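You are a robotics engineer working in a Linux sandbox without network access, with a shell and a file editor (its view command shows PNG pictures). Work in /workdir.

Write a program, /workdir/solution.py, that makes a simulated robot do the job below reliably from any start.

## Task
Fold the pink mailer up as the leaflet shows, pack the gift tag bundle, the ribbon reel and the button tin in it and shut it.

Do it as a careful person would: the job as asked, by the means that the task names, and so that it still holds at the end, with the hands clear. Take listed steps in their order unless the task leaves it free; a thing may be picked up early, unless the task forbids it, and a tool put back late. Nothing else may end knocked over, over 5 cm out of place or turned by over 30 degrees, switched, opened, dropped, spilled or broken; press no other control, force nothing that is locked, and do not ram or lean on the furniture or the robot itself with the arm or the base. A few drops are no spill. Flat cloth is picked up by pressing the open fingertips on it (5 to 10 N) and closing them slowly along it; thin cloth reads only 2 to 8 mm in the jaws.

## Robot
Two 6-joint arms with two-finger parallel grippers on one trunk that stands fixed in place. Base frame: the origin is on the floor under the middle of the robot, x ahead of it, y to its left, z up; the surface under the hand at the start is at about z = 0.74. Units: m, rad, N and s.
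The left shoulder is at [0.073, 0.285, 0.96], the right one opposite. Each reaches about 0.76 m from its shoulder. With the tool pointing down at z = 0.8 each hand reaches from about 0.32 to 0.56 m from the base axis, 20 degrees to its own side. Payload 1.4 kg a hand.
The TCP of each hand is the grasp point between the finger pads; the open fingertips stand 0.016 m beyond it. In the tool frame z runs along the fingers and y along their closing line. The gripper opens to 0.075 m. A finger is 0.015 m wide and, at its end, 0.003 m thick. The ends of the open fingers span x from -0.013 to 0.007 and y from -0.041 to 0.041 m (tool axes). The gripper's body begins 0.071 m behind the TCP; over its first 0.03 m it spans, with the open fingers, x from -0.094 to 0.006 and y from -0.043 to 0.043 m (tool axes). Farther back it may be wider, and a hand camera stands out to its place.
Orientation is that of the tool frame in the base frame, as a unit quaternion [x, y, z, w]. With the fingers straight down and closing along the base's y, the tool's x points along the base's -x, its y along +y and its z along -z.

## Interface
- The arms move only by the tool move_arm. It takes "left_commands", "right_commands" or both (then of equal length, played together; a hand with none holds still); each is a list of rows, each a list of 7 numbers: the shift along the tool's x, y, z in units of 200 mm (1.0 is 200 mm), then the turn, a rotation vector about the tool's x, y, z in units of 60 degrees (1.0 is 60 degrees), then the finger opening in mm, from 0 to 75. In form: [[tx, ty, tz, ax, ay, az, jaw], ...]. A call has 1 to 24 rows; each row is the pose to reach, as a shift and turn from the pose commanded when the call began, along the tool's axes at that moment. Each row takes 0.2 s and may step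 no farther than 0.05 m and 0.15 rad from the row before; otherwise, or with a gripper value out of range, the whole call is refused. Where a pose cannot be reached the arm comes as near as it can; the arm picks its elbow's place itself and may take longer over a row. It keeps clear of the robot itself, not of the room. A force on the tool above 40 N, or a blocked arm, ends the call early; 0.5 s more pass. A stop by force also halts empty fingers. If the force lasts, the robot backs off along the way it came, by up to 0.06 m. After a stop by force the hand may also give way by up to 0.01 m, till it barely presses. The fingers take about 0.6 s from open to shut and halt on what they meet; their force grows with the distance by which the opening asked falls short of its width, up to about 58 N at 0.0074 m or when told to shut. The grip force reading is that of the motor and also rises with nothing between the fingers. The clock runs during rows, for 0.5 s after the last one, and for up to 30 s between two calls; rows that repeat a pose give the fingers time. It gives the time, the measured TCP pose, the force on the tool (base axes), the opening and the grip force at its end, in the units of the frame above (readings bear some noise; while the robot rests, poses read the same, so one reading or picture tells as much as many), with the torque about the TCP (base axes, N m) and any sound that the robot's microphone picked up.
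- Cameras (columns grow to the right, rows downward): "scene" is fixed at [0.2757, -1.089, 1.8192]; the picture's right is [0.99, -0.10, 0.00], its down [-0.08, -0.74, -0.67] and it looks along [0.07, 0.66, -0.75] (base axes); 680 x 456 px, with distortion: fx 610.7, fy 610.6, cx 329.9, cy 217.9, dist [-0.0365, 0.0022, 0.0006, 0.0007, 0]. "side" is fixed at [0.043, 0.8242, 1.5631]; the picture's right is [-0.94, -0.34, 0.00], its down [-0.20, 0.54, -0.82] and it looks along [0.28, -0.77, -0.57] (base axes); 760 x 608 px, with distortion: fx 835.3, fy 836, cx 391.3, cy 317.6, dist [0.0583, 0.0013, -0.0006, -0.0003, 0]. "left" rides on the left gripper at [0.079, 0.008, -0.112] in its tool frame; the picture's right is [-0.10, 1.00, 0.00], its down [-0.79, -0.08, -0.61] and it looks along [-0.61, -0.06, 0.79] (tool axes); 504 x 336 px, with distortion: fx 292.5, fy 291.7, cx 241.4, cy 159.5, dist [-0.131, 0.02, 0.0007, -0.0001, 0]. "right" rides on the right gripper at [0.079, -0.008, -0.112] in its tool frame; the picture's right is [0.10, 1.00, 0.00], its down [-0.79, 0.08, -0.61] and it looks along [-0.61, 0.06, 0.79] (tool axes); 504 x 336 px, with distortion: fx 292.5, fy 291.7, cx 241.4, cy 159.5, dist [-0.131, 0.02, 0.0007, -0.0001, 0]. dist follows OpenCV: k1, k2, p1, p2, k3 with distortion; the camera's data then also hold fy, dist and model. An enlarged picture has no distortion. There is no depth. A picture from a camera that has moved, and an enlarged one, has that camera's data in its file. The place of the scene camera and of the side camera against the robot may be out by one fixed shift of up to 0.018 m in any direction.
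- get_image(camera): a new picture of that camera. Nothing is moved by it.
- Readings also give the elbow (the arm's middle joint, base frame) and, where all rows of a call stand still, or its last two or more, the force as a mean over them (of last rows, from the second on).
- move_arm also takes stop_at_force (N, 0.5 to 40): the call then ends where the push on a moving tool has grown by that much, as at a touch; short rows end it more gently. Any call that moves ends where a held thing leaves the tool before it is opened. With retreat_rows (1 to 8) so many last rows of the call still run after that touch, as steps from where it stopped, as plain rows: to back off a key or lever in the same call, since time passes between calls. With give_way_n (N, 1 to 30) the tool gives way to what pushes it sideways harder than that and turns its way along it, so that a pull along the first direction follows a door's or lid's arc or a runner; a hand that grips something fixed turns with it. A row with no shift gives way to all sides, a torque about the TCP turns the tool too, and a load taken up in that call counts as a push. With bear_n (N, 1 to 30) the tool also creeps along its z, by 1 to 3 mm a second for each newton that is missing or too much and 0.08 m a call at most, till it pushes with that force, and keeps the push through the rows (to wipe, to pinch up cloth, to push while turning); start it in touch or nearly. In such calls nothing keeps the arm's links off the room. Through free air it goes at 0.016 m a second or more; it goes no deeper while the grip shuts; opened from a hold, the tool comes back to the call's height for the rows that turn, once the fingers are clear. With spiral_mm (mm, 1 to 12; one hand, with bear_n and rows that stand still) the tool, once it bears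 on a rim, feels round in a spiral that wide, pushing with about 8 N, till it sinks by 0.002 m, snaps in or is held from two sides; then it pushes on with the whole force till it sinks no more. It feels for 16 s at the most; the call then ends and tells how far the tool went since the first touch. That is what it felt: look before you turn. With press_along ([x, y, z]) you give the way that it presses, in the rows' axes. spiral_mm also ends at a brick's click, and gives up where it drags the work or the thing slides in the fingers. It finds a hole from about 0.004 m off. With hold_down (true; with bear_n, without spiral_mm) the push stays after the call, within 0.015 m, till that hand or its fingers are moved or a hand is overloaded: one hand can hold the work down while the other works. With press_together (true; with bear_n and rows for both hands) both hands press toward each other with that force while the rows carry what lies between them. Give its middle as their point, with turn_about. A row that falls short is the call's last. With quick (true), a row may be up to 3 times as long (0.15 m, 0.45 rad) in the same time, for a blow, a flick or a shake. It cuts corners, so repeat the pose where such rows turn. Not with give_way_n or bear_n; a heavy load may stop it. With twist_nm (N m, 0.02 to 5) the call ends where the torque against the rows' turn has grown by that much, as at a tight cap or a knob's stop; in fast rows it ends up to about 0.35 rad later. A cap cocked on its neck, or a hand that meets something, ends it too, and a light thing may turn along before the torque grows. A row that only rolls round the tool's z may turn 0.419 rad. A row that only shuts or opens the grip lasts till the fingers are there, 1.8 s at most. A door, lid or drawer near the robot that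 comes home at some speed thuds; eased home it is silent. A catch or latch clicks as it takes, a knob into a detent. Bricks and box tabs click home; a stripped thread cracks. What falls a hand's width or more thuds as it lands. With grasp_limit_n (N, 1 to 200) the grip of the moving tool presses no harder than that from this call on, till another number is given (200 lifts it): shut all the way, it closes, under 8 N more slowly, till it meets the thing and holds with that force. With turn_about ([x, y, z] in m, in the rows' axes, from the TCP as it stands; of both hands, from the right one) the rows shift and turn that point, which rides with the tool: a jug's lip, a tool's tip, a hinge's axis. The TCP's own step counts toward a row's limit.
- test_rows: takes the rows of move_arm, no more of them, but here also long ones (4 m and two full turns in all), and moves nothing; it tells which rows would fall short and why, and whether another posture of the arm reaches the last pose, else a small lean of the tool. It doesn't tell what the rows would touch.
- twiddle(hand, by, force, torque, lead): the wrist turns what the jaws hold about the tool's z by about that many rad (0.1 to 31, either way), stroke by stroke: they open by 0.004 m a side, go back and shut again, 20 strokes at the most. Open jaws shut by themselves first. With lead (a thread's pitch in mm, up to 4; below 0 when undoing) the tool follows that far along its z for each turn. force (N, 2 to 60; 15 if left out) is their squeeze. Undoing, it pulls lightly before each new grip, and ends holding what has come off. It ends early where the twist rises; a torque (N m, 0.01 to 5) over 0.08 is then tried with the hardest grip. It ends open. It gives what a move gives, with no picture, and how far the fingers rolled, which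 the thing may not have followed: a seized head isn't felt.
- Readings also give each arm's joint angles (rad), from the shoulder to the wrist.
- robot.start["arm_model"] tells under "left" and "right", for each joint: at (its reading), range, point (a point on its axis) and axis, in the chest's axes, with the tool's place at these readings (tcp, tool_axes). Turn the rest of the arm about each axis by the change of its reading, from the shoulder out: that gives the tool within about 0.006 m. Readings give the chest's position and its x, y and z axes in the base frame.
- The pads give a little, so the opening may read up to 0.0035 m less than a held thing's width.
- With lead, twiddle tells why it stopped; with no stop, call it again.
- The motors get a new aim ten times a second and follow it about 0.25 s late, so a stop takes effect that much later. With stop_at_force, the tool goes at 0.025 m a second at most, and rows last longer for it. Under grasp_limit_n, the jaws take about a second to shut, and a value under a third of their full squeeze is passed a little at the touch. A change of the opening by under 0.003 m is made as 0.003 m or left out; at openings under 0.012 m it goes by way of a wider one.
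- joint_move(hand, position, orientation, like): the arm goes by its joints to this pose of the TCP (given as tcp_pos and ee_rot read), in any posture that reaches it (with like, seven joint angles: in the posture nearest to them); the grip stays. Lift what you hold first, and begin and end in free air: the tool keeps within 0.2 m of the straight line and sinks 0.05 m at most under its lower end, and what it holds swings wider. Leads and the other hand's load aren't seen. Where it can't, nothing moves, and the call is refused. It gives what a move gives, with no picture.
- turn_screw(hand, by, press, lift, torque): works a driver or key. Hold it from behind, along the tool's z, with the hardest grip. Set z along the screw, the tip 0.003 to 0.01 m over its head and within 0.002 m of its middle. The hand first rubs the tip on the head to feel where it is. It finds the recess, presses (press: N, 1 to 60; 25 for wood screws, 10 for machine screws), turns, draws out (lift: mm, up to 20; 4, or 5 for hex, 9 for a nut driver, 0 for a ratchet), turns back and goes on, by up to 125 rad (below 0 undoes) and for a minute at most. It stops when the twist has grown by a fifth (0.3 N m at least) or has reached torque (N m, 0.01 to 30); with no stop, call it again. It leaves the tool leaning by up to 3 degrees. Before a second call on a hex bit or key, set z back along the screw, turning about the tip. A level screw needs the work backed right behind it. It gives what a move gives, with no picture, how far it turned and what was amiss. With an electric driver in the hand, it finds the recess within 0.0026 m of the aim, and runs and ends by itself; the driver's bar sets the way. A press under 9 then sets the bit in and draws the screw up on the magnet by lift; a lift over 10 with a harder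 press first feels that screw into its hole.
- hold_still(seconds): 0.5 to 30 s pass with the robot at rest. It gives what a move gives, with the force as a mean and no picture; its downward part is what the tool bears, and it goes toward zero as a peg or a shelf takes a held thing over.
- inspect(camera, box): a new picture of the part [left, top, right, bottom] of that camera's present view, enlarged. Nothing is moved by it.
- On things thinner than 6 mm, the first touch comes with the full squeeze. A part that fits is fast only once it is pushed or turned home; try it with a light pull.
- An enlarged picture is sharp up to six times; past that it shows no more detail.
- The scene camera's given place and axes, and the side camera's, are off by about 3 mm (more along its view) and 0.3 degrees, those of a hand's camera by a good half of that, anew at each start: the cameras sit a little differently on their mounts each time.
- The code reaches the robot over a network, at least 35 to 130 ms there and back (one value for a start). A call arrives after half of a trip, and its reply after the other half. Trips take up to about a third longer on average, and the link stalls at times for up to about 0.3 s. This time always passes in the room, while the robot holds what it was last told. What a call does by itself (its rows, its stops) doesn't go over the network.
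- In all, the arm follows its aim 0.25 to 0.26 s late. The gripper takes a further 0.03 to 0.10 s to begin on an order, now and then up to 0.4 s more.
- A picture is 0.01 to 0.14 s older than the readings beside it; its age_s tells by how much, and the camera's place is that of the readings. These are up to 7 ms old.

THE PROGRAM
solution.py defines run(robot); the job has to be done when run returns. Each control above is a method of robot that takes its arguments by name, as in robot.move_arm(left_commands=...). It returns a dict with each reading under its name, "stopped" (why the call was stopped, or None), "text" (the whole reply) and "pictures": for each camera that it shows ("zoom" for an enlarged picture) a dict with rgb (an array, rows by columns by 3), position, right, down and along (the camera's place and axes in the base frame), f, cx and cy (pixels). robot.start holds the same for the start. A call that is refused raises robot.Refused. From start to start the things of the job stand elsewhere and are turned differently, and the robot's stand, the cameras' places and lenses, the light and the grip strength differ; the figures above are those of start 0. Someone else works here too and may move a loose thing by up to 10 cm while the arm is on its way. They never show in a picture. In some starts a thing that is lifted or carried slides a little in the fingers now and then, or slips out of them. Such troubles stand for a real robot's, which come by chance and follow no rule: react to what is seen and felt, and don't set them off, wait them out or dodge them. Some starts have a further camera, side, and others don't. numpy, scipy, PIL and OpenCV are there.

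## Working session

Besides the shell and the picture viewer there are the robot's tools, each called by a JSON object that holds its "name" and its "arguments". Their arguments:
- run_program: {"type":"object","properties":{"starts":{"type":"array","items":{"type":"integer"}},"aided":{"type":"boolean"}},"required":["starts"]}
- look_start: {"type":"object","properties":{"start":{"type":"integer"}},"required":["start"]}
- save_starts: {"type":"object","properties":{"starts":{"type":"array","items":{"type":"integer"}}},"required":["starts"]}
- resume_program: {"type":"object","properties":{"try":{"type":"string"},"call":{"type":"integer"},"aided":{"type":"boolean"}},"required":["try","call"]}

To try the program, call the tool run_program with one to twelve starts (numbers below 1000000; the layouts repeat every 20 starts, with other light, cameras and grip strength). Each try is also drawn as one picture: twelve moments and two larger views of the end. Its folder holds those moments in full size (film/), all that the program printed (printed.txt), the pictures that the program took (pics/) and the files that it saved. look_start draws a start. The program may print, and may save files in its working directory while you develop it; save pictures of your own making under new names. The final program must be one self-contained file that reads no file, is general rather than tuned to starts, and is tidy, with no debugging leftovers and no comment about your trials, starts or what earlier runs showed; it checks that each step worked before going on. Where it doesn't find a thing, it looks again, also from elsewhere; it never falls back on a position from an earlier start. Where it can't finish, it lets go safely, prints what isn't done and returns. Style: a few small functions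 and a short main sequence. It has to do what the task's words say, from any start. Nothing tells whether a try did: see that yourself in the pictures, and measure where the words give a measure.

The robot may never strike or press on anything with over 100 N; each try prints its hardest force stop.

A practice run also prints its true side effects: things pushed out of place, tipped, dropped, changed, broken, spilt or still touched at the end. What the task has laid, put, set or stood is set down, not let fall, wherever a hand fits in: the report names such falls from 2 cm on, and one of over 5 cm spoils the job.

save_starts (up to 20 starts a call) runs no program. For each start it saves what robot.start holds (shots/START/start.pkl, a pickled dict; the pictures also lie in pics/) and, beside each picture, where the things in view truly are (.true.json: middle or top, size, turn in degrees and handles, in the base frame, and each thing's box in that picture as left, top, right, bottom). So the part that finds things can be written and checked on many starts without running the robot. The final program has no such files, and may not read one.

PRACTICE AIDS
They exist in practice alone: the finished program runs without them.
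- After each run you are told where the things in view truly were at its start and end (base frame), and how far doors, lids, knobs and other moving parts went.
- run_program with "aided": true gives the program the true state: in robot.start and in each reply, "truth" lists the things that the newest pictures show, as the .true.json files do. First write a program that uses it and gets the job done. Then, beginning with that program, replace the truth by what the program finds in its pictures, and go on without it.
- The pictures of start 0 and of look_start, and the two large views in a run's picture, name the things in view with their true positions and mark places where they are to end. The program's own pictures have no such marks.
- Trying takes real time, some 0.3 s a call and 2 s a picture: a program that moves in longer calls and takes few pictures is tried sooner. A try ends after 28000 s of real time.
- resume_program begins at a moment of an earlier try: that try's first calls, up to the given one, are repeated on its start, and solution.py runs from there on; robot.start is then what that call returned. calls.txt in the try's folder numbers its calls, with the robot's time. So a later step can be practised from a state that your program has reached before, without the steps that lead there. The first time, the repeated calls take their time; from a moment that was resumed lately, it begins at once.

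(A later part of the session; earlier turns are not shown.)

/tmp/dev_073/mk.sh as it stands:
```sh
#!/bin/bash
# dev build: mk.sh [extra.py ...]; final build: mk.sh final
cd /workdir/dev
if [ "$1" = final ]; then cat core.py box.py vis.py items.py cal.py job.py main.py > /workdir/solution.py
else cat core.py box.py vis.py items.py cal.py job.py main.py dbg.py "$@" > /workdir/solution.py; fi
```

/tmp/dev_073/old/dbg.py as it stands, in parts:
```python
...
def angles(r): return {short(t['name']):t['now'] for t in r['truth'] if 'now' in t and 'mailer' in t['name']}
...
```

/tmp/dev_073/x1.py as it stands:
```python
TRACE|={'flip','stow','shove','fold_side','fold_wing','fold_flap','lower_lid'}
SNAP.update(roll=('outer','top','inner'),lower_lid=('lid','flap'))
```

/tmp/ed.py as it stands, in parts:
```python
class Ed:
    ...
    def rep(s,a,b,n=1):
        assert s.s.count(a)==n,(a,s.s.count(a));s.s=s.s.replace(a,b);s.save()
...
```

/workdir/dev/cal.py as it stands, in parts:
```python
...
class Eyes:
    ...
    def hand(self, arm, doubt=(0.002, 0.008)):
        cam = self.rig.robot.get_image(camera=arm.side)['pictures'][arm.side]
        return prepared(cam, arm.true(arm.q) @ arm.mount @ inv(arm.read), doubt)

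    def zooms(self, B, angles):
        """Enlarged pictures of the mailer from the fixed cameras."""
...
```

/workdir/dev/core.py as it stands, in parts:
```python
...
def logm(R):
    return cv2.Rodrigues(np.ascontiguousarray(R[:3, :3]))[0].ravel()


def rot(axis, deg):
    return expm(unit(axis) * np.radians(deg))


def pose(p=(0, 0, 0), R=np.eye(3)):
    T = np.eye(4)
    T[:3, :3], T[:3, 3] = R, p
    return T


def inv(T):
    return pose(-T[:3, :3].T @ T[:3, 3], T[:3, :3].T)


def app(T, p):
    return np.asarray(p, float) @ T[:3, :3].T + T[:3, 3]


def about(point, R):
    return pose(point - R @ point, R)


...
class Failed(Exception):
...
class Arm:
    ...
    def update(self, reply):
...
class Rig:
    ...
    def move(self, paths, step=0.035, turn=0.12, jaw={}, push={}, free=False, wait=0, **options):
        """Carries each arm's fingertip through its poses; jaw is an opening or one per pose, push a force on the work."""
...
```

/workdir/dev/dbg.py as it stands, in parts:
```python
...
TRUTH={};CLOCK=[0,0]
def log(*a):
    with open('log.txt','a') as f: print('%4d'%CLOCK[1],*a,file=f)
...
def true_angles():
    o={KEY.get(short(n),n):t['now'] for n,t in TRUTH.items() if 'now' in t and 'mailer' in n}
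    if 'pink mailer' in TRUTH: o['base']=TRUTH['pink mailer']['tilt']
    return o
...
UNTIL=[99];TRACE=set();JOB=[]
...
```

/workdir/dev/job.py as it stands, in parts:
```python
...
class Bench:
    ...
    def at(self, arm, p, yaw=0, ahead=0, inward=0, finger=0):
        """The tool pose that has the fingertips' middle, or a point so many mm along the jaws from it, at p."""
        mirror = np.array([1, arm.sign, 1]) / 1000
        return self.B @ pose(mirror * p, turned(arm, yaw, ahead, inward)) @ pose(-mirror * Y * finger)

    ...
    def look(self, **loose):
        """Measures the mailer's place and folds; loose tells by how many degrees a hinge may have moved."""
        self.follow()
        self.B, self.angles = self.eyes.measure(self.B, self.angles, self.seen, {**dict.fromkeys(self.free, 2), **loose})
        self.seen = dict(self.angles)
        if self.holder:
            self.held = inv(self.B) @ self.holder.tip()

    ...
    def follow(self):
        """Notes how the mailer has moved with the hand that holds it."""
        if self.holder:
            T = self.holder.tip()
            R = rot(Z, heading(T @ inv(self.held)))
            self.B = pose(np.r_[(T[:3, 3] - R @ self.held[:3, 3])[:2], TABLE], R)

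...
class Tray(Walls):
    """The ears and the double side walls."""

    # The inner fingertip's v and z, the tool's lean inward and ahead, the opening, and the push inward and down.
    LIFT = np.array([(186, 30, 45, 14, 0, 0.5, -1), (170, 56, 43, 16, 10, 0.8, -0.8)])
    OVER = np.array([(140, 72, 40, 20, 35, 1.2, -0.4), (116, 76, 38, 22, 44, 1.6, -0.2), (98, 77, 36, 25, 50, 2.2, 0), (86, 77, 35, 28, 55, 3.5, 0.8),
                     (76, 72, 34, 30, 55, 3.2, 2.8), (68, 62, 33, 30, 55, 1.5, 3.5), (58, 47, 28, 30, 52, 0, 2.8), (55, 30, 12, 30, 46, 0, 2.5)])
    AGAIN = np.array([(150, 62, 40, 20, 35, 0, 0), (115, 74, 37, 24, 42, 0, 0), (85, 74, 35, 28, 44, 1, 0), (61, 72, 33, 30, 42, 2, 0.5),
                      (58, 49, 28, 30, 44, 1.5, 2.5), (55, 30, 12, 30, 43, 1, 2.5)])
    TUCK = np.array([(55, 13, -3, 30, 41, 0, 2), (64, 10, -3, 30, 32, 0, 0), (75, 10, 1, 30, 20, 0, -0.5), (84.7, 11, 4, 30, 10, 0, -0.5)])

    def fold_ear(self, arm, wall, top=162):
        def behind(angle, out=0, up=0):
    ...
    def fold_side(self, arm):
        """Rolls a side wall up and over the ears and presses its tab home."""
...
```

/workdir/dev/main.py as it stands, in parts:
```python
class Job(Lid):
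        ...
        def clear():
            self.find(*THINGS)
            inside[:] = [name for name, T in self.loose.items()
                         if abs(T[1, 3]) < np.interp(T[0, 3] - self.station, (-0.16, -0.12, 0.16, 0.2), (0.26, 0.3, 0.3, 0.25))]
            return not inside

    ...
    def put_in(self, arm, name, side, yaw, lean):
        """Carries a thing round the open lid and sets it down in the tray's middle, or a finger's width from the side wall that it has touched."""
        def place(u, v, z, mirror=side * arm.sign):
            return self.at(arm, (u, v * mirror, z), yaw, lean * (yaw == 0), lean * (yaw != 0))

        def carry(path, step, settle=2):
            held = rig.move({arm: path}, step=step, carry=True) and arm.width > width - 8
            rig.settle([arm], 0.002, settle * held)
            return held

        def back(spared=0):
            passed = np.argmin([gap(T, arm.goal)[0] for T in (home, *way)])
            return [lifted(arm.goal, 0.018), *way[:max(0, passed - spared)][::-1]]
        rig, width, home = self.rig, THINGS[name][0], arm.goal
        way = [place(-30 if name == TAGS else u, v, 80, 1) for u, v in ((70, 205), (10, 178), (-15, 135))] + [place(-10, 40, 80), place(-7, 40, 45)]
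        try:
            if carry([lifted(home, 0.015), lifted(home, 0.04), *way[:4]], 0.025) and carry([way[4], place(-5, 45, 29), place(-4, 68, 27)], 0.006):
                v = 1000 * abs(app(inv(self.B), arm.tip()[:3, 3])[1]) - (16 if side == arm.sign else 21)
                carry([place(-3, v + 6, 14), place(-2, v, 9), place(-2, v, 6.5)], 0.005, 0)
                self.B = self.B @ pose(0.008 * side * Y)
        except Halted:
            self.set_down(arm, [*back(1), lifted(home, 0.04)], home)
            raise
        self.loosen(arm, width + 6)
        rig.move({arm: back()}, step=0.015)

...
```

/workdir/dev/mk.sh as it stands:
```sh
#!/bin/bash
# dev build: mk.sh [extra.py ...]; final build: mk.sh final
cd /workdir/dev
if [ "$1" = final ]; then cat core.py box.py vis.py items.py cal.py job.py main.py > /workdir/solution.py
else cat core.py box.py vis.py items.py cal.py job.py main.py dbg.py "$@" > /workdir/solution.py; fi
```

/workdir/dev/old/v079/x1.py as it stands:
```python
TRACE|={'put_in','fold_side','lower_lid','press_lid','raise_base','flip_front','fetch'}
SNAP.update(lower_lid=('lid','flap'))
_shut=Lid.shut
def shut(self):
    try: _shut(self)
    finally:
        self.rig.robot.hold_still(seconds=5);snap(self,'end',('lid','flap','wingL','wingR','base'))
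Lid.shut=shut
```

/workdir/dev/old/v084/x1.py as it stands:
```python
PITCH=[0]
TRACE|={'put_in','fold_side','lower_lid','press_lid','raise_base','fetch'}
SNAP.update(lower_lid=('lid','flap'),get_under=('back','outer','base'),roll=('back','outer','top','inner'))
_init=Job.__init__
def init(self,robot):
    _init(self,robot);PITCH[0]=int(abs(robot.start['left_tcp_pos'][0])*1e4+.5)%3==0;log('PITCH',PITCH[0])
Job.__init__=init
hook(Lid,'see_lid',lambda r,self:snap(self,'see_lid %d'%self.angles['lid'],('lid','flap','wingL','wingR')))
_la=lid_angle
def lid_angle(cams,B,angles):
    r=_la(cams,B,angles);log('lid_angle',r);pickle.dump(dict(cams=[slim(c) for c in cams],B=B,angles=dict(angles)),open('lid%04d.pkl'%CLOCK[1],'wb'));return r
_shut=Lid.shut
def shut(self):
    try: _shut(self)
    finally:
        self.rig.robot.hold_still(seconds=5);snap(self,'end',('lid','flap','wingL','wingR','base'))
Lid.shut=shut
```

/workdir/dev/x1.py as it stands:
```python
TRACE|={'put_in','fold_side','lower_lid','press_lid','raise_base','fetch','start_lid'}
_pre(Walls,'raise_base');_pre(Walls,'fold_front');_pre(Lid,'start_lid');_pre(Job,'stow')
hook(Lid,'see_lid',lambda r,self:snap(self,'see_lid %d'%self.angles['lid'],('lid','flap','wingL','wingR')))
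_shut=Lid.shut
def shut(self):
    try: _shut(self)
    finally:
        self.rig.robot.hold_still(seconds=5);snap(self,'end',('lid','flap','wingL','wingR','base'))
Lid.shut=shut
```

```bash
cd /workdir/runs; sed -n '/CK ck3/,$p' 094_start192/log.txt | cut -c1-150 | sed -n '28,75p'; sed -n '1,60p' 095_start206/log.txt | grep -E "survey|align" | cut -c1-330
```

```text
 287 pinched fold/hold R (-50 -39 28) e(2 3 2) F(0 1 -0) w2.4
 300 look hold/look (414.7 5.4 0.3) moved(-3.8 3.1 -0.1) err(-1.8 5.8 -0.6) back=88/89 feL=99/92
 300 CK ck3_300 fold_side t=403
 301 ~fold_side:1223 L (-27 232 23) e(1 0 -2) F(0 2 2) w0.0
 302 ~fold_side:1223 L (-27 190 6) e(1 -0 -2) F(5 2 -3) w0.0
 303 ~fold_side:1223 L (-17 187 14) e(-2 -0 0) F(-4 1 -0) w0.0
 305 ~fold_side:1224 L (-17 84 17) e(-8 7 -9) F(-4 4 1) w45.0
 306 ~fold_side:1230 L (-7 87 10) e(-0 -2 -1) F(5 -5 -4) w10.0
 307 ~fold_side:1230 L (-6 84 12) e(1 -6 1) F(3 -6 1) w3.0
 308 ~fold_side:1230 L (-8 85 11) e(-1 -4 2) F(-4 4 3) w3.0
 309 ~fold_side:1230 L (-11 87 4) e(-4 -3 -5) F(-1 0 10) w3.1
 310 ~fold_side:1230 L (-7 87 8) e(0 -3 -1) F(3 -5 -5) w3.0
 311 ~fold_side:1230 L (-5 88 10) e(2 -1 1) F(4 -4 -3) w24.0
 312 ~fold_side:1230 L (-6 89 12) e(1 -1 1) F(4 -4 -4) w10.4
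 313 ~fold_side:1230 L (-5 85 12) e(1 -5 1) F(4 -7 0) w2.7
 314 ~fold_side:1230 L (-7 86 11) e(0 -4 2) F(-4 3 3) w2.7
 315 ~fold_side:1230 L (-9 86 6) e(-2 -4 -3) F(2 -3 11) w3.0
 316 ~fold_side:1230 L (-5 88 9) e(2 -2 0) F(0 -1 -7) w3.0
 317 ~fold_side:1230 L (-9 91 8) e(-2 1 -1) F(2 -1 -2) w24.0
 318 ~fold_side:1230 L (-7 90 11) e(0 0 0) F(4 -5 -3) w9.6
 319 ~fold_side:1230 L (-7 86 12) e(0 -4 1) F(-2 -1 0) w2.9
 320 ~fold_side:1230 L (-8 87 11) e(-1 -3 2) F(-5 5 3) w2.9
 321 ~fold_side:1230 L (-10 88 4) e(-3 -2 -5) F(-3 2 13) w2.9
 322 ~fold_side:1230 L (-6 89 7) e(1 -1 -2) F(4 -5 -4) w2.9
 323 ~fold_side:1230 L (-6 89 8) e(1 -1 -1) F(5 -4 -3) w23.9
 324 ~fold_side:1231 L (-6 88 94) e(1 -2 -0) F(1 1 -4) w23.9
 334 look fold_side/look (414.9 -2.2 0.6) moved(1.0 -10.3 0.6) err(-0.7 -3.8 0.7) back=88/89 oL=62/? tL=52/? iL=53/?
 334 CK ck3_334 fold_side t=449
 335 ~fold_side:1226 L (-16 185 104) e(-2 0 -1) F(6 0 -1) w34.9
 337 ~fold_side:1227 L (-2 62 35) e(7 -14 9) F(-5 4 4) w43.8
 338 ~fold_side:1230 L (-1 86 15) e(5 -4 5) F(6 -5 -3) w9.6
 339 ~fold_side:1230 L (-4 84 13) e(3 -5 3) F(-1 -0 2) w0.0
 340 ~fold_side:1230 L (-4 87 12) e(3 -3 3) F(-3 3 2) w0.0
 341 ~fold_side:1230 L (-10 89 4) e(-3 -1 -5) F(3 -3 11) w0.0
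 342 ~fold_side:1230 L (-6 91 8) e(1 1 -1) F(0 -0 -4) w0.0
 343 ~fold_side:1230 L (-5 90 10) e(2 1 1) F(2 -2 -2) w24.0
 344 ~fold_side:1230 L (-3 89 14) e(4 -1 3) F(6 -5 -3) w10.0
 345 ~fold_side:1230 L (-6 87 12) e(1 -3 1) F(-1 -0 2) w0.0
 346 ~fold_side:1230 L (-6 89 11) e(1 -1 2) F(-4 4 1) w0.0
 347 ~fold_side:1230 L (-11 91 4) e(-4 1 -5) F(1 -1 12) w0.0
 348 ~fold_side:1230 L (-7 91 8) e(0 1 -1) F(0 1 -4) w0.0
 349 ~fold_side:1230 L (-6 88 9) e(1 -1 -0) F(3 -2 -2) w24.0
 350 ~fold_side:1230 L (-3 89 14) e(4 -0 3) F(4 -4 -3) w10.1
 351 ~fold_side:1230 L (-6 87 11) e(1 -3 1) F(-1 -1 1) w0.0
 352 ~fold_side:1230 L (-5 89 10) e(2 -0 1) F(-3 5 2) w0.0
 353 ~fold_side:1230 L (-14 92 4) e(-7 3 -5) F(1 0 9) w0.0
 354 ~fold_side:1230 L (-6 91 9) e(1 1 0) F(-0 -1 -4) w0.0
 355 ~fold_side:1230 L (-5 89 9) e(2 -1 0) F(1 1 -2) w24.0
  13 survey 1 [0.5 0.5 0.7 0.3 0.7 0.6] [([-0.3, 0.2, 0.1, -1.7, 2.2, 2.2], [-6.0, 0.0, 1.0]), ([-0.5, -0.7, -0.0, 0.1, -2.5, 1.6], [6.0, -0.0, -1.0])]
  15 align [] (327.8 -109.2 13.8) true (325.0 -115.0 13.0) {'scene': [-9.0, 2.0, -1.0]}
  65 survey 2 [0.6 0.7 1.3 0.4 1.2 1.2 0.8 0.8 1.2 0.9 0.7 0.7 1.1 1.  1.1 1.4 0.9 0.9] [([-0.3, 0.4, -0.5, -1.6, 2.1, 2.2], [-6.0, 1.0, 1.0]), ([-0.5, -0.2, -0.2, 0.0, -2.2, 1.7], [6.0, -1.0, 0.0])]
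  67 align [] (330.0 0.1 -1.3) true (327.0 -4.0 -2.0) {'scene': [-14.0, 1.0, -2.0]}
```

```bash
cd /workdir/runs; for d in 09[345]_start*; do echo "$d $(grep covered $d/log.txt | tail -1 | cut -d' ' -f4-) $(grep -c DROP $d/log.txt)"; done; grep -h "put_in:1597 R\|put_in:1590 R" 09[45]_start*/log.txt | awk '{print $4,$5,$6,$7,$8,$9}' | tr '\n' ';'
```

```text
093_start147 6952 tag(-2 5 11) reel(-4 49 11) tin(-1 -38 11) 0
093_start149 6724 tag(8 3 11) reel(-2 46 11) tin(-4 -39 11) 0
093_start160 6560 tag(3 -2 11) reel(-6 40 11) tin(-4 -45 11) 0
093_start161 6784 tag(-6 3 11) reel(-5 45 11) tin(-3 -40 11) 0
093_start163 6452 tag(0 8 11) reel(-5 50 11) tin(-1 -35 11) 0
093_start166 6568 tag(-4 2 11) reel(-5 45 11) tin(-4 -40 11) 0
093_start167 6576 tag(-6 1 11) reel(-5 45 11) tin(-1 -41 11) 0
093_start168 460 tag(106 -7 12) reel(243 -251 8) tin(143 -339 8) 0
093_start170 6740 tag(2 1 11) reel(-6 48 11) tin(-3 -41 11) 0
093_start175 6628 tag(6 0 11) reel(-5 44 11) tin(-4 -42 11) 0
093_start176 4712 tag(6 -8 11) reel(-8 34 11) tin(15 -216 -686) 0
093_start178 6644 tag(1 3 11) reel(-5 47 11) tin(-2 -38 11) 0
094_start168 6688 tag(-3 0 11) reel(-5 46 11) tin(-1 -42 11) 0
094_start176 6448 tag(5 -1 11) reel(-5 46 11) tin(-4 -45 11) 0
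094_start180 6784 tag(4 -3 11) reel(-4 40 11) tin(-5 -45 11) 0
094_start181 6828 tag(1 -1 11) reel(-4 42 11) tin(-4 -44 11) 0
094_start182 6600 tag(3 -0 11) reel(-5 43 11) tin(-4 -45 11) 0
094_start183 6920 tag(-7 -1 11) reel(-5 42 11) tin(-2 -44 11) 0
094_start184 6888 tag(-3 3 11) reel(-5 46 11) tin(-5 -39 11) 0
094_start185 6504 tag(-3 2 11) reel(-5 45 11) tin(-3 -40 11) 0
094_start189 6736 tag(6 2 11) reel(-5 45 11) tin(-1 -40 11) 0
094_start192  0
094_start194 6540 tag(7 1 11) reel(-5 44 11) tin(-1 -41 11) 0
094_start198  0
095_start192 6636 tag(9 3 11) reel(-5 47 11) tin(-4 -39 11) 2
095_start198 5600 tag(1 -1 11) reel(-5 55 11) tin(-14 -76 27) 2
095_start200 2540 tag(3 -0 11) reel(-15 -134 25) tin(342 -394 8) 1
095_start201 6948 tag(-1 2 11) reel(-2 49 11) tin(-3 -41 11) 1
095_start202 6836 tag(1 5 11) reel(-6 48 11) tin(-2 -37 11) 2
095_start203 5688 tag(0 1 11) reel(-12 -42 19) tin(-3 -59 29) 3
095_start204 6772 tag(-0 -4 11) reel(-8 59 11) tin(-9 -52 11) 2
095_start205 6772 tag(-4 -0 11) reel(-5 44 11) tin(-3 -42 11) 1
095_start206  0
095_start207 6840 tag(3 -2 11) reel(-1 41 11) tin(-0 -44 11) 3
095_start209 0 tag(-22 81 64) reel(147 -298 8) tin(228 -237 8) 1
095_start210 4568 tag(-12 66 11) reel(-12 -76 28) tin(-2 -20 11) 3
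(-4 52 9) e(-2 6 3);(-2 -46 8) e(0 5 2);(-1 55 9) e(1 8 3);(-1 -49 9) e(1 2 3);(-4 56 12) e(-2 10 5);(-1 -44 16) e(1 8 9);(-0 -34 26) e(2 11 19);(-3 57 9) e(-1 7 2);(-3 -50 8) e(-1 2 1);(-5 49 12) e(-3 10 6);(-2 -52 10) e(0 1 3);(-1 -37 18) e(1 10 12);
```

```bash
cd /workdir/runs; echo "=== 209"; sed -n '/CK ck4/,$p' 095_start209/log.txt | cut -c1-130 | grep -v "~put_in" | sed -e 's/ t[LR]=.*//' | head -70
```

```text
=== 209
 402 CK ck4_402 pack the things t=500
 409 look hold/look (485.6 -2.8 -40.2) moved(3.0 -3.5 0.0) err(-0.9 -0.4 0.3) back=89/89
 416 look park/look (485.6 -3.1 -40.2) err(-0.7 -0.7 0.3)
 416 CK ck4_416 stow t=514
 421 thing find tag 0.90 (569.0 421.0 -75.0) (577.0 423.0 -75) z8
 421 thing find reel 0.87 (403.0 -331.0 0.0) (415.0 -326.0 -17) z8
 421 thing find tin 0.91 (503.0 -336.0 0.0) (516.0 -331.0 -154) z8
 423 thing sight tag 0.92 (569.0 429.0 -75.0) (577.0 423.0 -75) z8
 430 CK ck4_430 stow t=538
 435 thing find tag 0.93 (472.0 256.0 -78.0) (482.0 253.0 -76) z8
 435 thing find reel 0.87 (406.0 -328.0 0.0) (415.0 -326.0 -17) z8
 435 thing find tin 0.90 (507.0 -333.0 0.0) (516.0 -331.0 -154) z8
 437 thing sight tag 0.89 (476.0 259.0 -75.0) (482.0 253.0 -76) z8
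 446 DROP gift tag bundle [-18.  91.  93.]
 454 look stow/look (485.5 -2.9 -40.2) err(-0.8 -0.6 0.3)
 456 covered 0 tag(-22 81 64) reel(147 -298 8) tin(228 -237 8)
 457 CK ck4_457 stow t=576
 462 thing find tag 0.67 False (529.0 73.0 -41) z64
 462 thing find reel 0.88 (405.0 -329.0 0.0) (415.0 -326.0 -17) z8
 462 thing find tin 0.90 (506.0 -335.0 0.0) (516.0 -331.0 -154) z8
 467 thing find tag 0.67 False (529.0 73.0 -41) z64
 472 thing find tag 0.67 False (529.0 73.0 -41) z64
 477 thing find tag 0.67 False (529.0 73.0 -41) z64
 482 thing find tag 0.67 False (529.0 73.0 -41) z64
 487 thing find tag 0.67 (582.0 141.0 -42.0) (529.0 73.0 -41) z64
 491 look hold/look (485.8 -3.2 -40.2) err(-0.5 -0.6 0.3) front=90/? back=89/?
 494 pinched park/hold R (-51 -40 27) e(1 2 1) F(-0 -0 1) w2.2
 510 look hold/look (481.6 -131.2 0.4) err(0.2 0.8 0.9) back=89/90
 517 look park/look (481.7 -131.9 0.4) err(0.3 0.1 0.9)
 519 thing sight tag 0.17 False (468.0 -51.0 -1) z64
 519 CK ck4_519 stow t=696
 524 thing find tag 0.63 False (468.0 -51.0 -1) z64
 524 thing find reel 0.86 (405.0 -328.0 0.0) (415.0 -326.0 -17) z8
 524 thing find tin 0.90 (505.0 -333.0 0.0) (516.0 -331.0 -154) z8
 529 thing find tag 0.69 False (468.0 -51.0 -1) z64
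 534 thing find tag 0.69 False (468.0 -51.0 -1) z64
 539 thing find tag 0.69 False (468.0 -51.0 -1) z64
 544 thing find tag 0.69 (474.0 -109.0 -3.0) (468.0 -51.0 -1) z64
 546 thing sight tag 0.47 False (468.0 -51.0 -1) z64
 546 CK ck4_546 stow t=768
 551 thing find tag 0.61 False (468.0 -51.0 -1) z64
 551 thing find reel 0.87 (407.0 -331.0 0.0) (415.0 -326.0 -17) z8
 551 thing find tin 0.90 (508.0 -337.0 0.0) (516.0 -331.0 -154) z8
 556 thing find tag 0.69 False (468.0 -51.0 -1) z64
 561 thing find tag 0.69 False (468.0 -51.0 -1) z64
 566 thing find tag 0.69 False (468.0 -51.0 -1) z64
 571 thing find tag 0.69 (474.0 -109.0 -6.0) (468.0 -51.0 -1) z64
 573 thing sight tag 0.47 False (468.0 -51.0 -1) z64
 573 CK ck4_573 stow t=838
 578 thing find tag 0.60 False (466.0 -47.0 -3) z65
 578 thing find reel 0.87 (407.0 -331.0 0.0) (415.0 -326.0 -17) z8
 578 thing find tin 0.90 (508.0 -336.0 0.0) (516.0 -331.0 -154) z8
 583 thing find tag 0.69 False (466.0 -47.0 -3) z65
 588 thing find tag 0.69 False (466.0 -47.0 -3) z65
 593 thing find tag 0.69 False (466.0 -47.0 -3) z65
 598 thing find tag 0.69 (472.0 -105.0 -6.0) (466.0 -47.0 -3) z65
 600 thing sight tag 0.47 False (466.0 -47.0 -3) z65
 600 CK ck4_600 stow t=909
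 605 thing find tag 0.62 False (463.0 -43.0 -2) z65
 605 thing find reel 0.86 (407.0 -331.0 0.0) (415.0 -326.0 -17) z8
 605 thing find tin 0.90 (508.0 -337.0 0.0) (516.0 -331.0 -154) z8
 610 thing find tag 0.69 False (463.0 -43.0 -2) z65
 615 thing find tag 0.69 False (463.0 -43.0 -2) z65
 620 thing find tag 0.69 False (463.0 -43.0 -2) z65
 625 thing find tag 0.69 (469.0 -102.0 -6.0) (463.0 -43.0 -2) z65
 627 thing sight tag 0.47 False (463.0 -43.0 -2) z65
 627 CK ck4_627 stow t=980
 632 thing find tag 0.91 (448.0 32.0 0.0) (456.0 31.0 0) z8
 632 thing find reel 0.87 (407.0 -330.0 0.0) (415.0 -326.0 -17) z8
 632 thing find tin 0.90 (508.0 -336.0 0.0) (516.0 -331.0 -154) z8
```

```bash
cd /workdir/dev; cp -r /workdir/dev/old/v093 /tmp/ 2>/dev/null; mkdir -p old/v095; cp core.py box.py vis.py items.py cal.py job.py main.py old/v095/
cat > x7.py <<'EOF'
def hold_state(job,label):
    o=job.holder;T=inv(job.B)@o.tip();G=inv(job.B)@o.goal
    log(label,'tip',(T[:3,3]*1000).round(1),'goal',(G[:3,3]*1000).round(1),'rot err',np.degrees(logm(T[:3,:3]@G[:3,:3].T)).round(1),'q',np.degrees(o.q).round(1),'w',o.width,'F',o.force)
    TRUTH.clear();job.eyes.zooms(job.B,job.angles);job.eyes.hand(job.other(o));at=true_angles()
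    log('   ',{k:v for k,v in at.items() if k in('base','outerL','topL','innerL','front')},{n[12:]:round(t['centre'][2]*1000-740) for n,t in TRUTH.items() if 'mailer' in n and 'centre' in t})
def get_under(self, arm):
    def tip(v, z, u=-28):
        return self.at(arm, (u, v, z), 0, 12, 45)
    rig, other, level = self.rig, self.holder, self.holder.goal
    hold_state(self,'before');log(np.degrees(other.range).round())
    tipped = [self.B @ about(0.2 * other.sign * Y, rot(X, -a * other.sign)) @ inv(self.B) @ level for a in (1.7, 3.4, 5)]
    rig.move({other: tipped, arm: [tip(240, 70), tip(232, 25)]}, jaw={arm: 0}, step=0.02)
    hold_state(self,'tipped')
    rig.move({arm: [tip(222, 8), tip(190, 8)]}, step=0.008)
    hold_state(self,'under')
    raise Failed('diag')
Tray.get_under=get_under
EOF
./mk.sh x1.py x7.py
```

```text
(no output)
```

{"name": "resume_program", "arguments": {"try": "095_start206", "call": 262, "aided": true}}

```text
start 206: the program ran to its end; ended at 566 s after 101 calls; force stops 0; side effects: mailer front is still touched; picture: runs/096_start206/film.png
truly, at the start (base frame, m): pink mailer middle [0.325, -0.115, 0.741], turned -77.0 degrees; gift tag bundle middle [0.388, 0.077, 0.748], turned 170.0 degrees; pink mailer inside top [0.328, -0.114, 0.743], turned -77.0 degrees; ribbon reel middle [0.343, -0.409, 0.748], turned 61.0 degrees; button tin middle [0.423, -0.36, 0.748], turned 21.0 degrees; pink mailer right front ear middle [0.275, -0.242, 0.741], turned to -0.0 degrees (shut 90.0, open 0.0); pink mailer right wall top middle [0.358, -0.261, 0.741], turned to -0.0 degrees (shut 90.0, open 0.0); pink mailer right outer wall middle [0.352, -0.232, 0.741], turned to -0.0 degrees (shut 90.0, open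 0.0); pink mailer right inner wall middle [0.365, -0.289, 0.741], turned to 0.0 degrees (shut 90.0, open 0.0); pink mailer left outer wall middle [0.297, 0.002, 0.741], turned to -0.0 degrees (shut 90.0, open 0.0); pink mailer left wall top middle [0.291, 0.031, 0.741], turned to -0.0 degrees (shut 90.0, open 0.0); pink mailer left front ear middle [0.225, -0.023, 0.741], turned to -0.0 degrees (shut 90.0, open 0.0); pink mailer left inner wall middle [0.284, 0.059, 0.741], turned to -0.0 degrees (shut 90.0, open 0.0); pink mailer front wall middle [0.249, -0.132, 0.741], turned to 0.0 degrees (shut 90.0, open 0.0); pink mailer left back ear middle [0.374, 0.012, 0.741], turned to 0.0 degrees (shut 90.0, open 0.0); pink mailer right back ear middle [0.425, -0.207, 0.741], turned to 0.0 degrees (shut 90.0, open 0.0)
truly, at the end (base frame, m): pink mailer middle [0.413, -0.007, 0.742], turned -91.0 degrees; gift tag bundle middle [0.383, 0.326, 0.748], turned 171.0 degrees; pink mailer inside top [0.417, -0.007, 0.743], turned -91.0 degrees; ribbon reel middle [0.343, -0.409, 0.748], turned 61.0 degrees; button tin middle [0.423, -0.36, 0.748], turned 21.0 degrees; pink mailer left front ear middle [0.386, 0.083, 0.767], turned to 92.1 degrees (shut 90.0, open 0.0); pink mailer front wall middle [0.362, -0.006, 0.768], turned to 89.4 degrees (shut 90.0, open 0.0); pink mailer left back ear middle [0.445, 0.083, 0.767], turned to 87.4 degrees (shut 90.0, open 0.0); pink mailer left outer wall middle [0.416, 0.113, 0.742], turned to 0.4 degrees (shut 90.0, open 0.0); pink mailer back wall middle [0.465, -0.008, 0.768], turned to 89.1 degrees (shut 90.0, open 0.0); pink mailer left wall top middle [0.416, 0.143, 0.742], turned to 0.9 degrees (shut 90.0, open 0.0); pink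 mailer lid middle [0.467, -0.008, 0.844], turned to -0.1 degrees (shut 90.0, open 0.0); pink mailer left lid wing middle [0.471, 0.093, 0.845], turned to -7.9 degrees (shut 90.0, open 0.0); pink mailer right lid wing middle [0.464, -0.109, 0.845], turned to 1.2 degrees (shut 90.0, open 0.0); pink mailer left inner wall middle [0.417, 0.172, 0.743], turned to 0.3 degrees (shut 90.0, open 0.0); pink mailer right front ear middle [0.382, -0.096, 0.767], turned to 89.4 degrees (shut 90.0, open 0.0)
truly, parts that move: pink mailer right front ear turns from 90 (shut) to 0 (open) degrees: -0 at the start, -49.1 to 160.5 on the way, 89.4 at the end; pink mailer right wall top turns from 90 (shut) to 0 (open) degrees: -0 at the start, -0 to 98.9 on the way, 85.1 at the end; pink mailer right outer wall turns from 90 (shut) to 0 (open) degrees: -0 at the start, -0.1 to 90.5 on the way, 89.5 at the end; pink mailer right inner wall turns from 90 (shut) to 0 (open) degrees: 0 at the start, -0.1 to 109.4 on the way, 94 at the end; pink mailer left outer wall turns from 90 (shut) to 0 (open) degrees: -0 at the start, -0 to 6 on the way, 0.4 at the end; pink mailer left wall top turns from 90 (shut) to 0 (open) degrees: -0 at the start, -0 to 1.6 on the way, 0.9 at the end; pink mailer left front ear turns from 90 (shut) to 0 (open) degrees: -0 at the start, -49.1 to 158.3 on the way, 92.1 at the end; pink mailer left inner wall turns from 90 (shut) to 0 (open) degrees: -0 at the start, -0 to 0.4 on the way, 0.3 at the end
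FAILED the right side wall does not lock @ fold_sides
```

```bash
cd /workdir/runs; cat $(ls -d 096*)/log.txt | cut -c1-420; ls 096*/pics | tail
```

```text
 262 RESUMED /workdir/runs/095_start206/ck3_262.json 0.0158
 268 look hold/look (417.1 4.6 0.8) err(1.2 0.3 0.0) front=88/? back=88/?
 271 pinched fold/hold L (-52 41 27) e(0 -1 1) F(-6 2 2) w2.4
 278 look hold/look (416.6 1.0 -0.2) err(0.5 -0.1 0.1) back=88/89
 278 CK ck3_278 fold_side t=435
 279 ~fold_side:1233 R (-14 -185 107) e(0 0 2) F(2 0 2) w34.3
 281 ~fold_side:1234 R (-17 -74 22) e(-8 2 -5) F(-4 -3 1) w43.5
 282 ~fold_side:1236 R (-11 -90 9) e(-4 -0 -2) F(3 5 -2) w10.2
 283 ~fold_side:1236 R (-10 -91 9) e(-4 -1 -2) F(1 5 -0) w9.2
 284 ~fold_side:1236 R (-12 -90 8) e(-5 0 -1) F(-5 -5 2) w9.2
 285 ~fold_side:1236 R (-13 -91 6) e(-6 -1 -3) F(-5 -2 13) w9.5
 286 ~fold_side:1236 R (-10 -91 8) e(-3 -2 -1) F(-3 -2 1) w9.2
 287 ~fold_side:1236 R (-5 -88 10) e(2 1 1) F(-1 -1 1) w24.1
 288 ~fold_side:1236 R (-9 -90 9) e(-2 -0 -2) F(5 7 -3) w9.5
 289 ~fold_side:1236 R (-9 -90 8) e(-2 -1 -2) F(-1 2 0) w9.2
 290 ~fold_side:1236 R (-11 -90 8) e(-4 -0 -1) F(-4 -4 2) w9.2
 291 ~fold_side:1236 R (-13 -90 6) e(-6 -1 -3) F(-6 -4 16) w9.5
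 292 ~fold_side:1236 R (-10 -90 8) e(-3 -1 -1) F(-1 -1 -2) w9.5
 293 ~fold_side:1236 R (-5 -89 10) e(2 0 1) F(0 0 -0) w24.5
 294 ~fold_side:1236 R (-9 -90 9) e(-2 -0 -1) F(4 5 0) w10.5
 295 ~fold_side:1236 R (-9 -90 9) e(-2 -0 -2) F(-1 2 -0) w9.2
 296 ~fold_side:1236 R (-11 -89 9) e(-4 0 -0) F(-4 -4 1) w9.2
 297 ~fold_side:1236 R (-12 -90 6) e(-5 -0 -3) F(-0 0 11) w9.2
 298 ~fold_side:1236 R (-10 -90 8) e(-3 0 -1) F(-2 -3 1) w9.2
 299 ~fold_side:1236 R (-5 -89 10) e(2 1 1) F(-1 -1 1) w24.1
 300 ~fold_side:1238 R (-5 -89 95) e(2 1 1) F(1 -1 -4) w24.1
 310 look fold_side/look (416.0 -0.0 0.5) err(-0.0 -1.2 -0.2) back=88/89 oR=88/? tR=86/? iR=89/?
 310 CK ck3_310 fold_side t=477
 311 ~fold_side:1233 R (-13 -185 107) e(1 0 2) F(2 0 2) w35.4
 313 ~fold_side:1234 R (-18 -74 23) e(-9 2 -3) F(-4 -3 2) w42.2
 314 ~fold_side:1236 R (-9 -89 9) e(-3 1 -2) F(3 8 -3) w9.5
 315 ~fold_side:1236 R (-9 -89 9) e(-2 1 -2) F(4 8 -0) w9.2
 316 ~fold_side:1236 R (-12 -89 8) e(-5 1 -1) F(-5 -4 2) w9.2
 317 ~fold_side:1236 R (-13 -91 6) e(-6 -1 -3) F(-4 -0 12) w9.5
 318 ~fold_side:1236 R (-11 -90 8) e(-4 -0 -1) F(-2 -1 1) w9.2
 319 ~fold_side:1236 R (-4 -88 11) e(3 1 2) F(-1 -1 0) w24.1
 320 ~fold_side:1236 R (-8 -89 9) e(-2 0 -2) F(3 8 -3) w9.5
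 321 ~fold_side:1236 R (-9 -89 9) e(-2 1 -2) F(2 6 -0) w9.2
 322 ~fold_side:1236 R (-12 -89 8) e(-5 0 -1) F(-5 -4 1) w9.2
 323 ~fold_side:1236 R (-12 -91 6) e(-5 -1 -3) F(-4 -3 13) w9.2
 324 ~fold_side:1236 R (-10 -90 8) e(-3 0 -1) F(-2 -1 1) w9.2
 325 ~fold_side:1236 R (-4 -89 10) e(3 1 1) F(-1 0 -0) w24.1
 326 ~fold_side:1236 R (-10 -89 9) e(-3 0 -2) F(3 6 -0) w10.5
 327 ~fold_side:1236 R (-9 -90 9) e(-2 -1 -2) F(0 4 0) w9.2
 328 ~fold_side:1236 R (-11 -90 9) e(-4 -0 -0) F(-4 -5 2) w9.2
 329 ~fold_side:1236 R (-12 -91 6) e(-5 -2 -3) F(-2 0 11) w9.5
 330 ~fold_side:1236 R (-10 -90 9) e(-3 -0 -0) F(-0 1 0) w9.5
 331 ~fold_side:1236 R (-4 -88 10) e(3 2 1) F(0 0 -0) w24.5
 332 ~fold_side:1238 R (-6 -90 95) e(1 -0 1) F(0 -0 -4) w24.5
 336 look fold_side/look (418.9 -1.0 -0.5) err(0.9 -0.2 -0.3) back=88/89 oR=89/? tR=79/? iR=81/?
 336 CK ck3_336 fold_side t=521
 337 ~fold_side:1233 R (-13 -184 106) e(1 1 1) F(5 1 -1) w35.4
 339 ~fold_side:1234 R (-16 -74 23) e(-7 2 -3) F(-4 -4 2) w42.5
 340 ~fold_side:1236 R (-10 -90 9) e(-3 -0 -2) F(4 5 1) w10.5
 341 ~fold_side:1236 R (-9 -91 9) e(-2 -1 -2) F(0 3 0) w9.2
 342 ~fold_side:1236 R (-12 -90 8) e(-5 -0 -1) F(-5 -5 2) w9.2
 343 ~fold_side:1236 R (-13 -91 6) e(-6 -2 -3) F(-3 -0 13) w9.2
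 344 ~fold_side:1236 R (-11 -90 8) e(-4 -1 -1) F(-0 0 0) w9.2
 345 ~fold_side:1236 R (-3 -88 11) e(4 2 2) F(-1 -1 0) w24.1
 346 ~fold_side:1236 R (-11 -90 9) e(-4 0 -2) F(3 5 -3) w9.9
 347 ~fold_side:1236 R (-10 -90 9) e(-4 -0 -2) F(0 3 1) w9.2
 348 ~fold_side:1236 R (-13 -89 8) e(-6 1 -1) F(-4 -3 2) w9.2
 349 ~fold_side:1236 R (-14 -90 6) e(-7 0 -3) F(-2 -2 14) w9.5
 350 ~fold_side:1236 R (-11 -91 8) e(-4 -1 -1) F(-2 -1 -0) w9.2
 351 ~fold_side:1236 R (-5 -89 10) e(2 1 1) F(-2 -1 0) w24.1
 352 ~fold_side:1236 R (-11 -90 9) e(-4 0 -2) F(4 6 0) w10.2
 353 ~fold_side:1236 R (-10 -90 8) e(-3 -1 -2) F(-3 0 -0) w9.2
 354 ~fold_side:1236 R (-13 -90 8) e(-6 -0 -1) F(-5 -4 1) w9.2
 355 ~fold_side:1236 R (-14 -91 6) e(-7 -2 -3) F(-4 -1 14) w9.5
 356 ~fold_side:1236 R (-11 -90 8) e(-4 -1 -1) F(-4 -4 -1) w9.5
 357 ~fold_side:1236 R (-4 -88 12) e(3 1 3) F(-2 -2 0) w24.5
 358 ~fold_side:1238 R (-7 -88 95) e(0 2 1) F(-0 -1 -4) w24.5
 362 look fold_side/look (416.8 -1.7 -0.5) err(0.7 0.1 -0.3) back=88/89 oR=89/? tR=80/? iR=85/?
 363 FAILED the right side wall does not lock @ fold_sides t=564 real=349 feL=92 front=89 beL=87 oL=0 back=89 tL=1 lid=-0 wL=-8 wR=1 iL=0 feR=89 base=0
380_right.json
380_right.png
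406_zoom.json
406_zoom.png
407_left.json
407_left.png
408_right.json
408_right.png
409_scene.json
409_scene.png
```

```bash
cd /workdir/dev; cat >> x7.py <<'EOF'
Tray.fold_sides=lambda self:self.fold_side(self.left)
EOF
./mk.sh x1.py x7.py
```

```text
(no output)
```

{"name": "resume_program", "arguments": {"try": "095_start206", "call": 262, "aided": true}}

```text
start 206: the program ran to its end; ended at 429 s after 9 calls; force stops 0; side effects: mailer front is still touched; picture: runs/097_start206/film.png
truly, at the start (base frame, m): pink mailer middle [0.325, -0.115, 0.741], turned -77.0 degrees; gift tag bundle middle [0.388, 0.077, 0.748], turned 170.0 degrees; pink mailer inside top [0.328, -0.114, 0.743], turned -77.0 degrees; ribbon reel middle [0.343, -0.409, 0.748], turned 61.0 degrees; button tin middle [0.423, -0.36, 0.748], turned 21.0 degrees; pink mailer right front ear middle [0.275, -0.242, 0.741], turned to -0.0 degrees (shut 90.0, open 0.0); pink mailer right wall top middle [0.358, -0.261, 0.741], turned to -0.0 degrees (shut 90.0, open 0.0); pink mailer right outer wall middle [0.352, -0.232, 0.741], turned to -0.0 degrees (shut 90.0, open 0.0); pink mailer right inner wall middle [0.365, -0.289, 0.741], turned to 0.0 degrees (shut 90.0, open 0.0); pink mailer left outer wall middle [0.297, 0.002, 0.741], turned to -0.0 degrees (shut 90.0, open 0.0); pink mailer left wall top middle [0.291, 0.031, 0.741], turned to -0.0 degrees (shut 90.0, open 0.0); pink mailer left front ear middle [0.225, -0.023, 0.741], turned to -0.0 degrees (shut 90.0, open 0.0); pink mailer left inner wall middle [0.284, 0.059, 0.741], turned to -0.0 degrees (shut 90.0, open 0.0); pink mailer front wall middle [0.249, -0.132, 0.741], turned to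 0.0 degrees (shut 90.0, open 0.0); pink mailer left back ear middle [0.374, 0.012, 0.741], turned to 0.0 degrees (shut 90.0, open 0.0); pink mailer right back ear middle [0.425, -0.207, 0.741], turned to 0.0 degrees (shut 90.0, open 0.0)
truly, at the end (base frame, m): pink mailer middle [0.41, -0.009, 0.75], turned -90.0 degrees; gift tag bundle middle [0.383, 0.326, 0.748], turned 171.0 degrees; pink mailer inside top [0.414, -0.009, 0.752], turned -90.0 degrees; ribbon reel middle [0.343, -0.409, 0.748], turned 61.0 degrees; button tin middle [0.423, -0.36, 0.748], turned 21.0 degrees; pink mailer left inner wall middle [0.41, 0.169, 0.764], turned to 0.4 degrees (shut 90.0, open 0.0); pink mailer front wall middle [0.358, -0.011, 0.777], turned to 90.0 degrees (shut 90.0, open 0.0); pink mailer left wall top middle [0.41, 0.14, 0.761], turned to 1.0 degrees (shut 90.0, open 0.0); pink mailer right inner wall middle [0.41, -0.097, 0.771], turned to 84.5 degrees (shut 90.0, open 0.0); pink mailer right wall top middle [0.41, -0.103, 0.796], turned to 94.7 degrees (shut 90.0, open 0.0); pink mailer right outer wall middle [0.41, -0.105, 0.77], turned to 89.5 degrees (shut 90.0, open 0.0); pink mailer left outer wall middle [0.41, 0.11, 0.759], turned to 0.2 degrees (shut 90.0, open 0.0); pink mailer back wall middle [0.462, -0.011, 0.776], turned to 88.8 degrees (shut 90.0, open 0.0); pink mailer left front ear middle [0.381, 0.078, 0.782], turned to 92.3 degrees (shut 90.0, open 0.0); pink mailer lid middle [0.464, -0.016, 0.852], turned to 0.3 degrees (shut 90.0, open 0.0); pink mailer right lid wing middle [0.464, -0.117, 0.846], turned to 1.3 degrees (shut 90.0, open 0.0)
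truly, parts that move: pink mailer right front ear turns from 90 (shut) to 0 (open) degrees: -0 at the start, -0 to -0 on the way, -0 at the end; pink mailer right wall top turns from 90 (shut) to 0 (open) degrees: -0 at the start, -0 to 94.7 on the way, 94.7 at the end; pink mailer right outer wall turns from 90 (shut) to 0 (open) degrees: -0 at the start, -0 to 89.5 on the way, 89.5 at the end; pink mailer right inner wall turns from 90 (shut) to 0 (open) degrees: 0 at the start, 0 to 84.5 on the way, 84.5 at the end; pink mailer left outer wall turns from 90 (shut) to 0 (open) degrees: -0 at the start, -0 to 0.6 on the way, 0.2 at the end; pink mailer left wall top turns from 90 (shut) to 0 (open) degrees: -0 at the start, -0 to 1.1 on the way, 1 at the end; pink mailer left front ear turns from 90 (shut) to 0 (open) degrees: -0 at the start, -0 to 92.3 on the way, 92.3 at the end; pink mailer left inner wall turns from 90 (shut) to 0 (open) degrees: -0 at the start, -0 to 0.4 on the way, 0.4 at the end
FAILED diag @ fold_side/get_under
```

```bash
cd /workdir/runs; cat $(ls -d 097*)/log.txt | cut -c1-520; ls 097*/pics | tail -20
```

```text
 262 RESUMED /workdir/runs/095_start206/ck3_262.json 0.0156
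 262 before tip [-50.1 -40.3  30. ] goal [-51.8 -46.7  26.2] rot err [ 0.7 -0.4  0.2] q [ 32.3  29.4 120.8   6.3  60.1 -53.5] w 2.4 F [1.8 2.  7.1]
 264     {'front': 89.9, 'innerL': 0.4, 'base': 0} {'': 2, 'front wall': 28, 'right inner wall': 28, 'right wall top': 54, 'right outer wall': 28, 'right back ear': 27, 'back wall': 28, 'lid': 104, 'right lid wing': 105, 'left lid wing': 105, 'left front ear': 27, 'left inner wall': 3}
 264 [[-148.  173.]
 [ -88.  118.]
 [   2.  175.]
 [ -88.   88.]
 [   2.  178.]
 [-118.  118.]]
 265 ~fold_side:1230 L (-30 234 23) e(-2 2 -2) F(0 1 3) w0.0
 265 tipped tip [-52.7 -49.7  37.2] goal [-51.8 -49.6  39.5] rot err [ 0.  -0.1  0.4] q [ 29.3  27.3 124.4   3.9  55.2 -55.2] w 2.4 F [ 5.1  3.  -3.6]
 267     {'front': 90.0, 'innerL': 0.4, 'topL': 1.1, 'outerL': 0.6, 'base': 4} {'': 10, 'front wall': 36, 'right inner wall': 31, 'right wall top': 56, 'right outer wall': 30, 'left inner wall': 24, 'right back ear': 28, 'left wall top': 21, 'back wall': 36, 'lid': 112, 'right lid wing': 106, 'left outer wall': 18, 'left front ear': 41}
 268 ~fold_side:1230 L (-27 190 6) e(1 0 -2) F(5 3 -3) w0.0
 268 under tip [-52.3 -49.5  37.8] goal [-51.8 -49.6  39.5] rot err [ 0.1 -0.1  0.3] q [ 29.3  27.2 124.4   3.9  55.1 -55.1] w 2.4 F [ 4.3  2.2 -3.8]
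 270     {'innerL': 0.4, 'front': 90.0, 'topL': 1.1, 'outerL': 0.2, 'base': 4} {'': 10, 'left inner wall': 24, 'front wall': 37, 'left wall top': 21, 'right inner wall': 31, 'right wall top': 56, 'right outer wall': 30, 'left outer wall': 19, 'back wall': 36, 'left front ear': 42, 'lid': 112, 'right lid wing': 106}
 271 FAILED diag @ fold_side/get_under t=428 real=24 iL=0 front=90 tL=1 iR=84 tR=95 oR=90 oL=0 back=89 feL=92 lid=0 wR=1 base=4
304_right.json
304_right.png
305_zoom.json
305_zoom.png
306_left.json
306_left.png
308_zoom.json
308_zoom.png
309_left.json
309_left.png
311_zoom.json
311_zoom.png
312_left.json
312_left.png
313_scene.json
313_scene.png
```

```bash
cd /workdir/dev; cat > e1.py <<'EOF'
from ed import Ed
j=Ed('job.py')
j.rep("LIFT = np.array([(186, 30, 45, 14, 0, 0.5, -1), (170, 56, 43, 16, 10, 0.8, -0.8)])","LIFT = np.array([(180, 30, 45, 14, 0, 0.5, -1), (164, 55, 43, 16, 10, 0.8, -0.8)])")
j.rep("rig, other, level = self.rig, self.holder, self.holder.goal\n","rig, other = self.rig, self.holder\n        level = pose((other.tip() - other.goal)[:3, 3] * [1, 1, 0]) @ other.goal\n")
j.rep("""        rig.move({arm: [tip(222, 8), tip(190, 8)]}, step=0.008)
        rig.move({other: tipped[1::-1] + [level], arm: tip(187, 14, -15)}, push={other: -3 * Z}, step=0.008)
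""","""        self.follow()
        rig.move({arm: [tip(222, 8), tip(188, 8)]}, step=0.008)
        rig.move({other: tipped[1::-1] + [level], arm: tip(184, 14, -15)}, push={other: -3 * Z}, step=0.008)
        self.follow()
""")
m=Ed('main.py')
m.rep("""                v = 1000 * abs(app(inv(self.B), arm.tip()[:3, 3])[1]) - (16 if side == arm.sign else 21)
                carry([place(-3, v + 6, 14), place(-2, v, 9), place(-2, v, 6.5)], 0.005, 0)
""","""                v = 1000 * abs(app(inv(self.B), arm.tip()[:3, 3])[1]) - 18
                if carry([place(-3, v + 6, 19), place(-2, v, 14)], 0.005):
                    carry([place(-2, v, 6.5)], 0.004, 0)
""")
EOF
python3 e1.py; cat ed.py; cat > x7.py <<'EOF'
def fold_sides(self):
    self.fold_side(self.left)
    parts=[name + 'L' for name in ('outer', 'top', 'inner', 'front ear', 'back ear')]
    self.angles.update(dict.fromkeys(parts, 90));self.free = [name for name in self.free if name not in parts]
Tray.fold_sides=fold_sides
UNTIL[0]=5
EOF
./mk.sh x1.py x7.py; grep -n "def put_in" -A28 main.py
```

```text
class Ed:
    def __init__(s,f): s.p='/workdir/dev/'+f;s.s=open(s.p).read()
    def rep(s,a,b,n=1):
        assert s.s.count(a)==n,(a,s.s.count(a));s.s=s.s.replace(a,b);s.save()
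    def span(s,a,b,new):
        i=s.s.index(a);j=s.s.index(b,i) if b else len(s.s);s.s=s.s[:i]+new+s.s[j:];s.save()
    def save(s): open(s.p,'w').write(s.s)
149:    def put_in(self, arm, name, side, yaw, lean):
150-        """Carries a thing round the open lid and sets it down in the tray's middle, or a finger's width from the side wall that it has touched."""
151-        def place(u, v, z, mirror=side * arm.sign):
152-            return self.at(arm, (u, v * mirror, z), yaw, lean * (yaw == 0), lean * (yaw != 0))
153-
154-        def carry(path, step, settle=2):
155-            held = rig.move({arm: path}, step=step, carry=True) and arm.width > width - 8
156-            rig.settle([arm], 0.002, settle * held)
157-            return held
158-
159-        def back(spared=0):
160-            passed = np.argmin([gap(T, arm.goal)[0] for T in (home, *way)])
161-            return [lifted(arm.goal, 0.018), *way[:max(0, passed - spared)][::-1]]
162-        rig, width, home = self.rig, THINGS[name][0], arm.goal
163-        way = [place(-30 if name == TAGS else u, v, 80, 1) for u, v in ((70, 205), (10, 178), (-15, 135))] + [place(-10, 40, 80), place(-7, 40, 45)]
164-        try:
165-            if carry([lifted(home, 0.015), lifted(home, 0.04), *way[:4]], 0.025) and carry([way[4], place(-5, 45, 29), place(-4, 68, 27)], 0.006):
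166-                v = 1000 * abs(app(inv(self.B), arm.tip()[:3, 3])[1]) - 18
167-                if carry([place(-3, v + 6, 19), place(-2, v, 14)], 0.005):
168-                    carry([place(-2, v, 6.5)], 0.004, 0)
169-                self.B = self.B @ pose(0.008 * side * Y)
170-        except Halted:
171-            self.set_down(arm, [*back(1), lifted(home, 0.04)], home)
172-            raise
173-        self.loosen(arm, width + 6)
174-        rig.move({arm: back()}, step=0.015)
175-
176-    def in_tray(self):
177-        """Looks into the tray from above. True if one more thing lies in it than before."""
```

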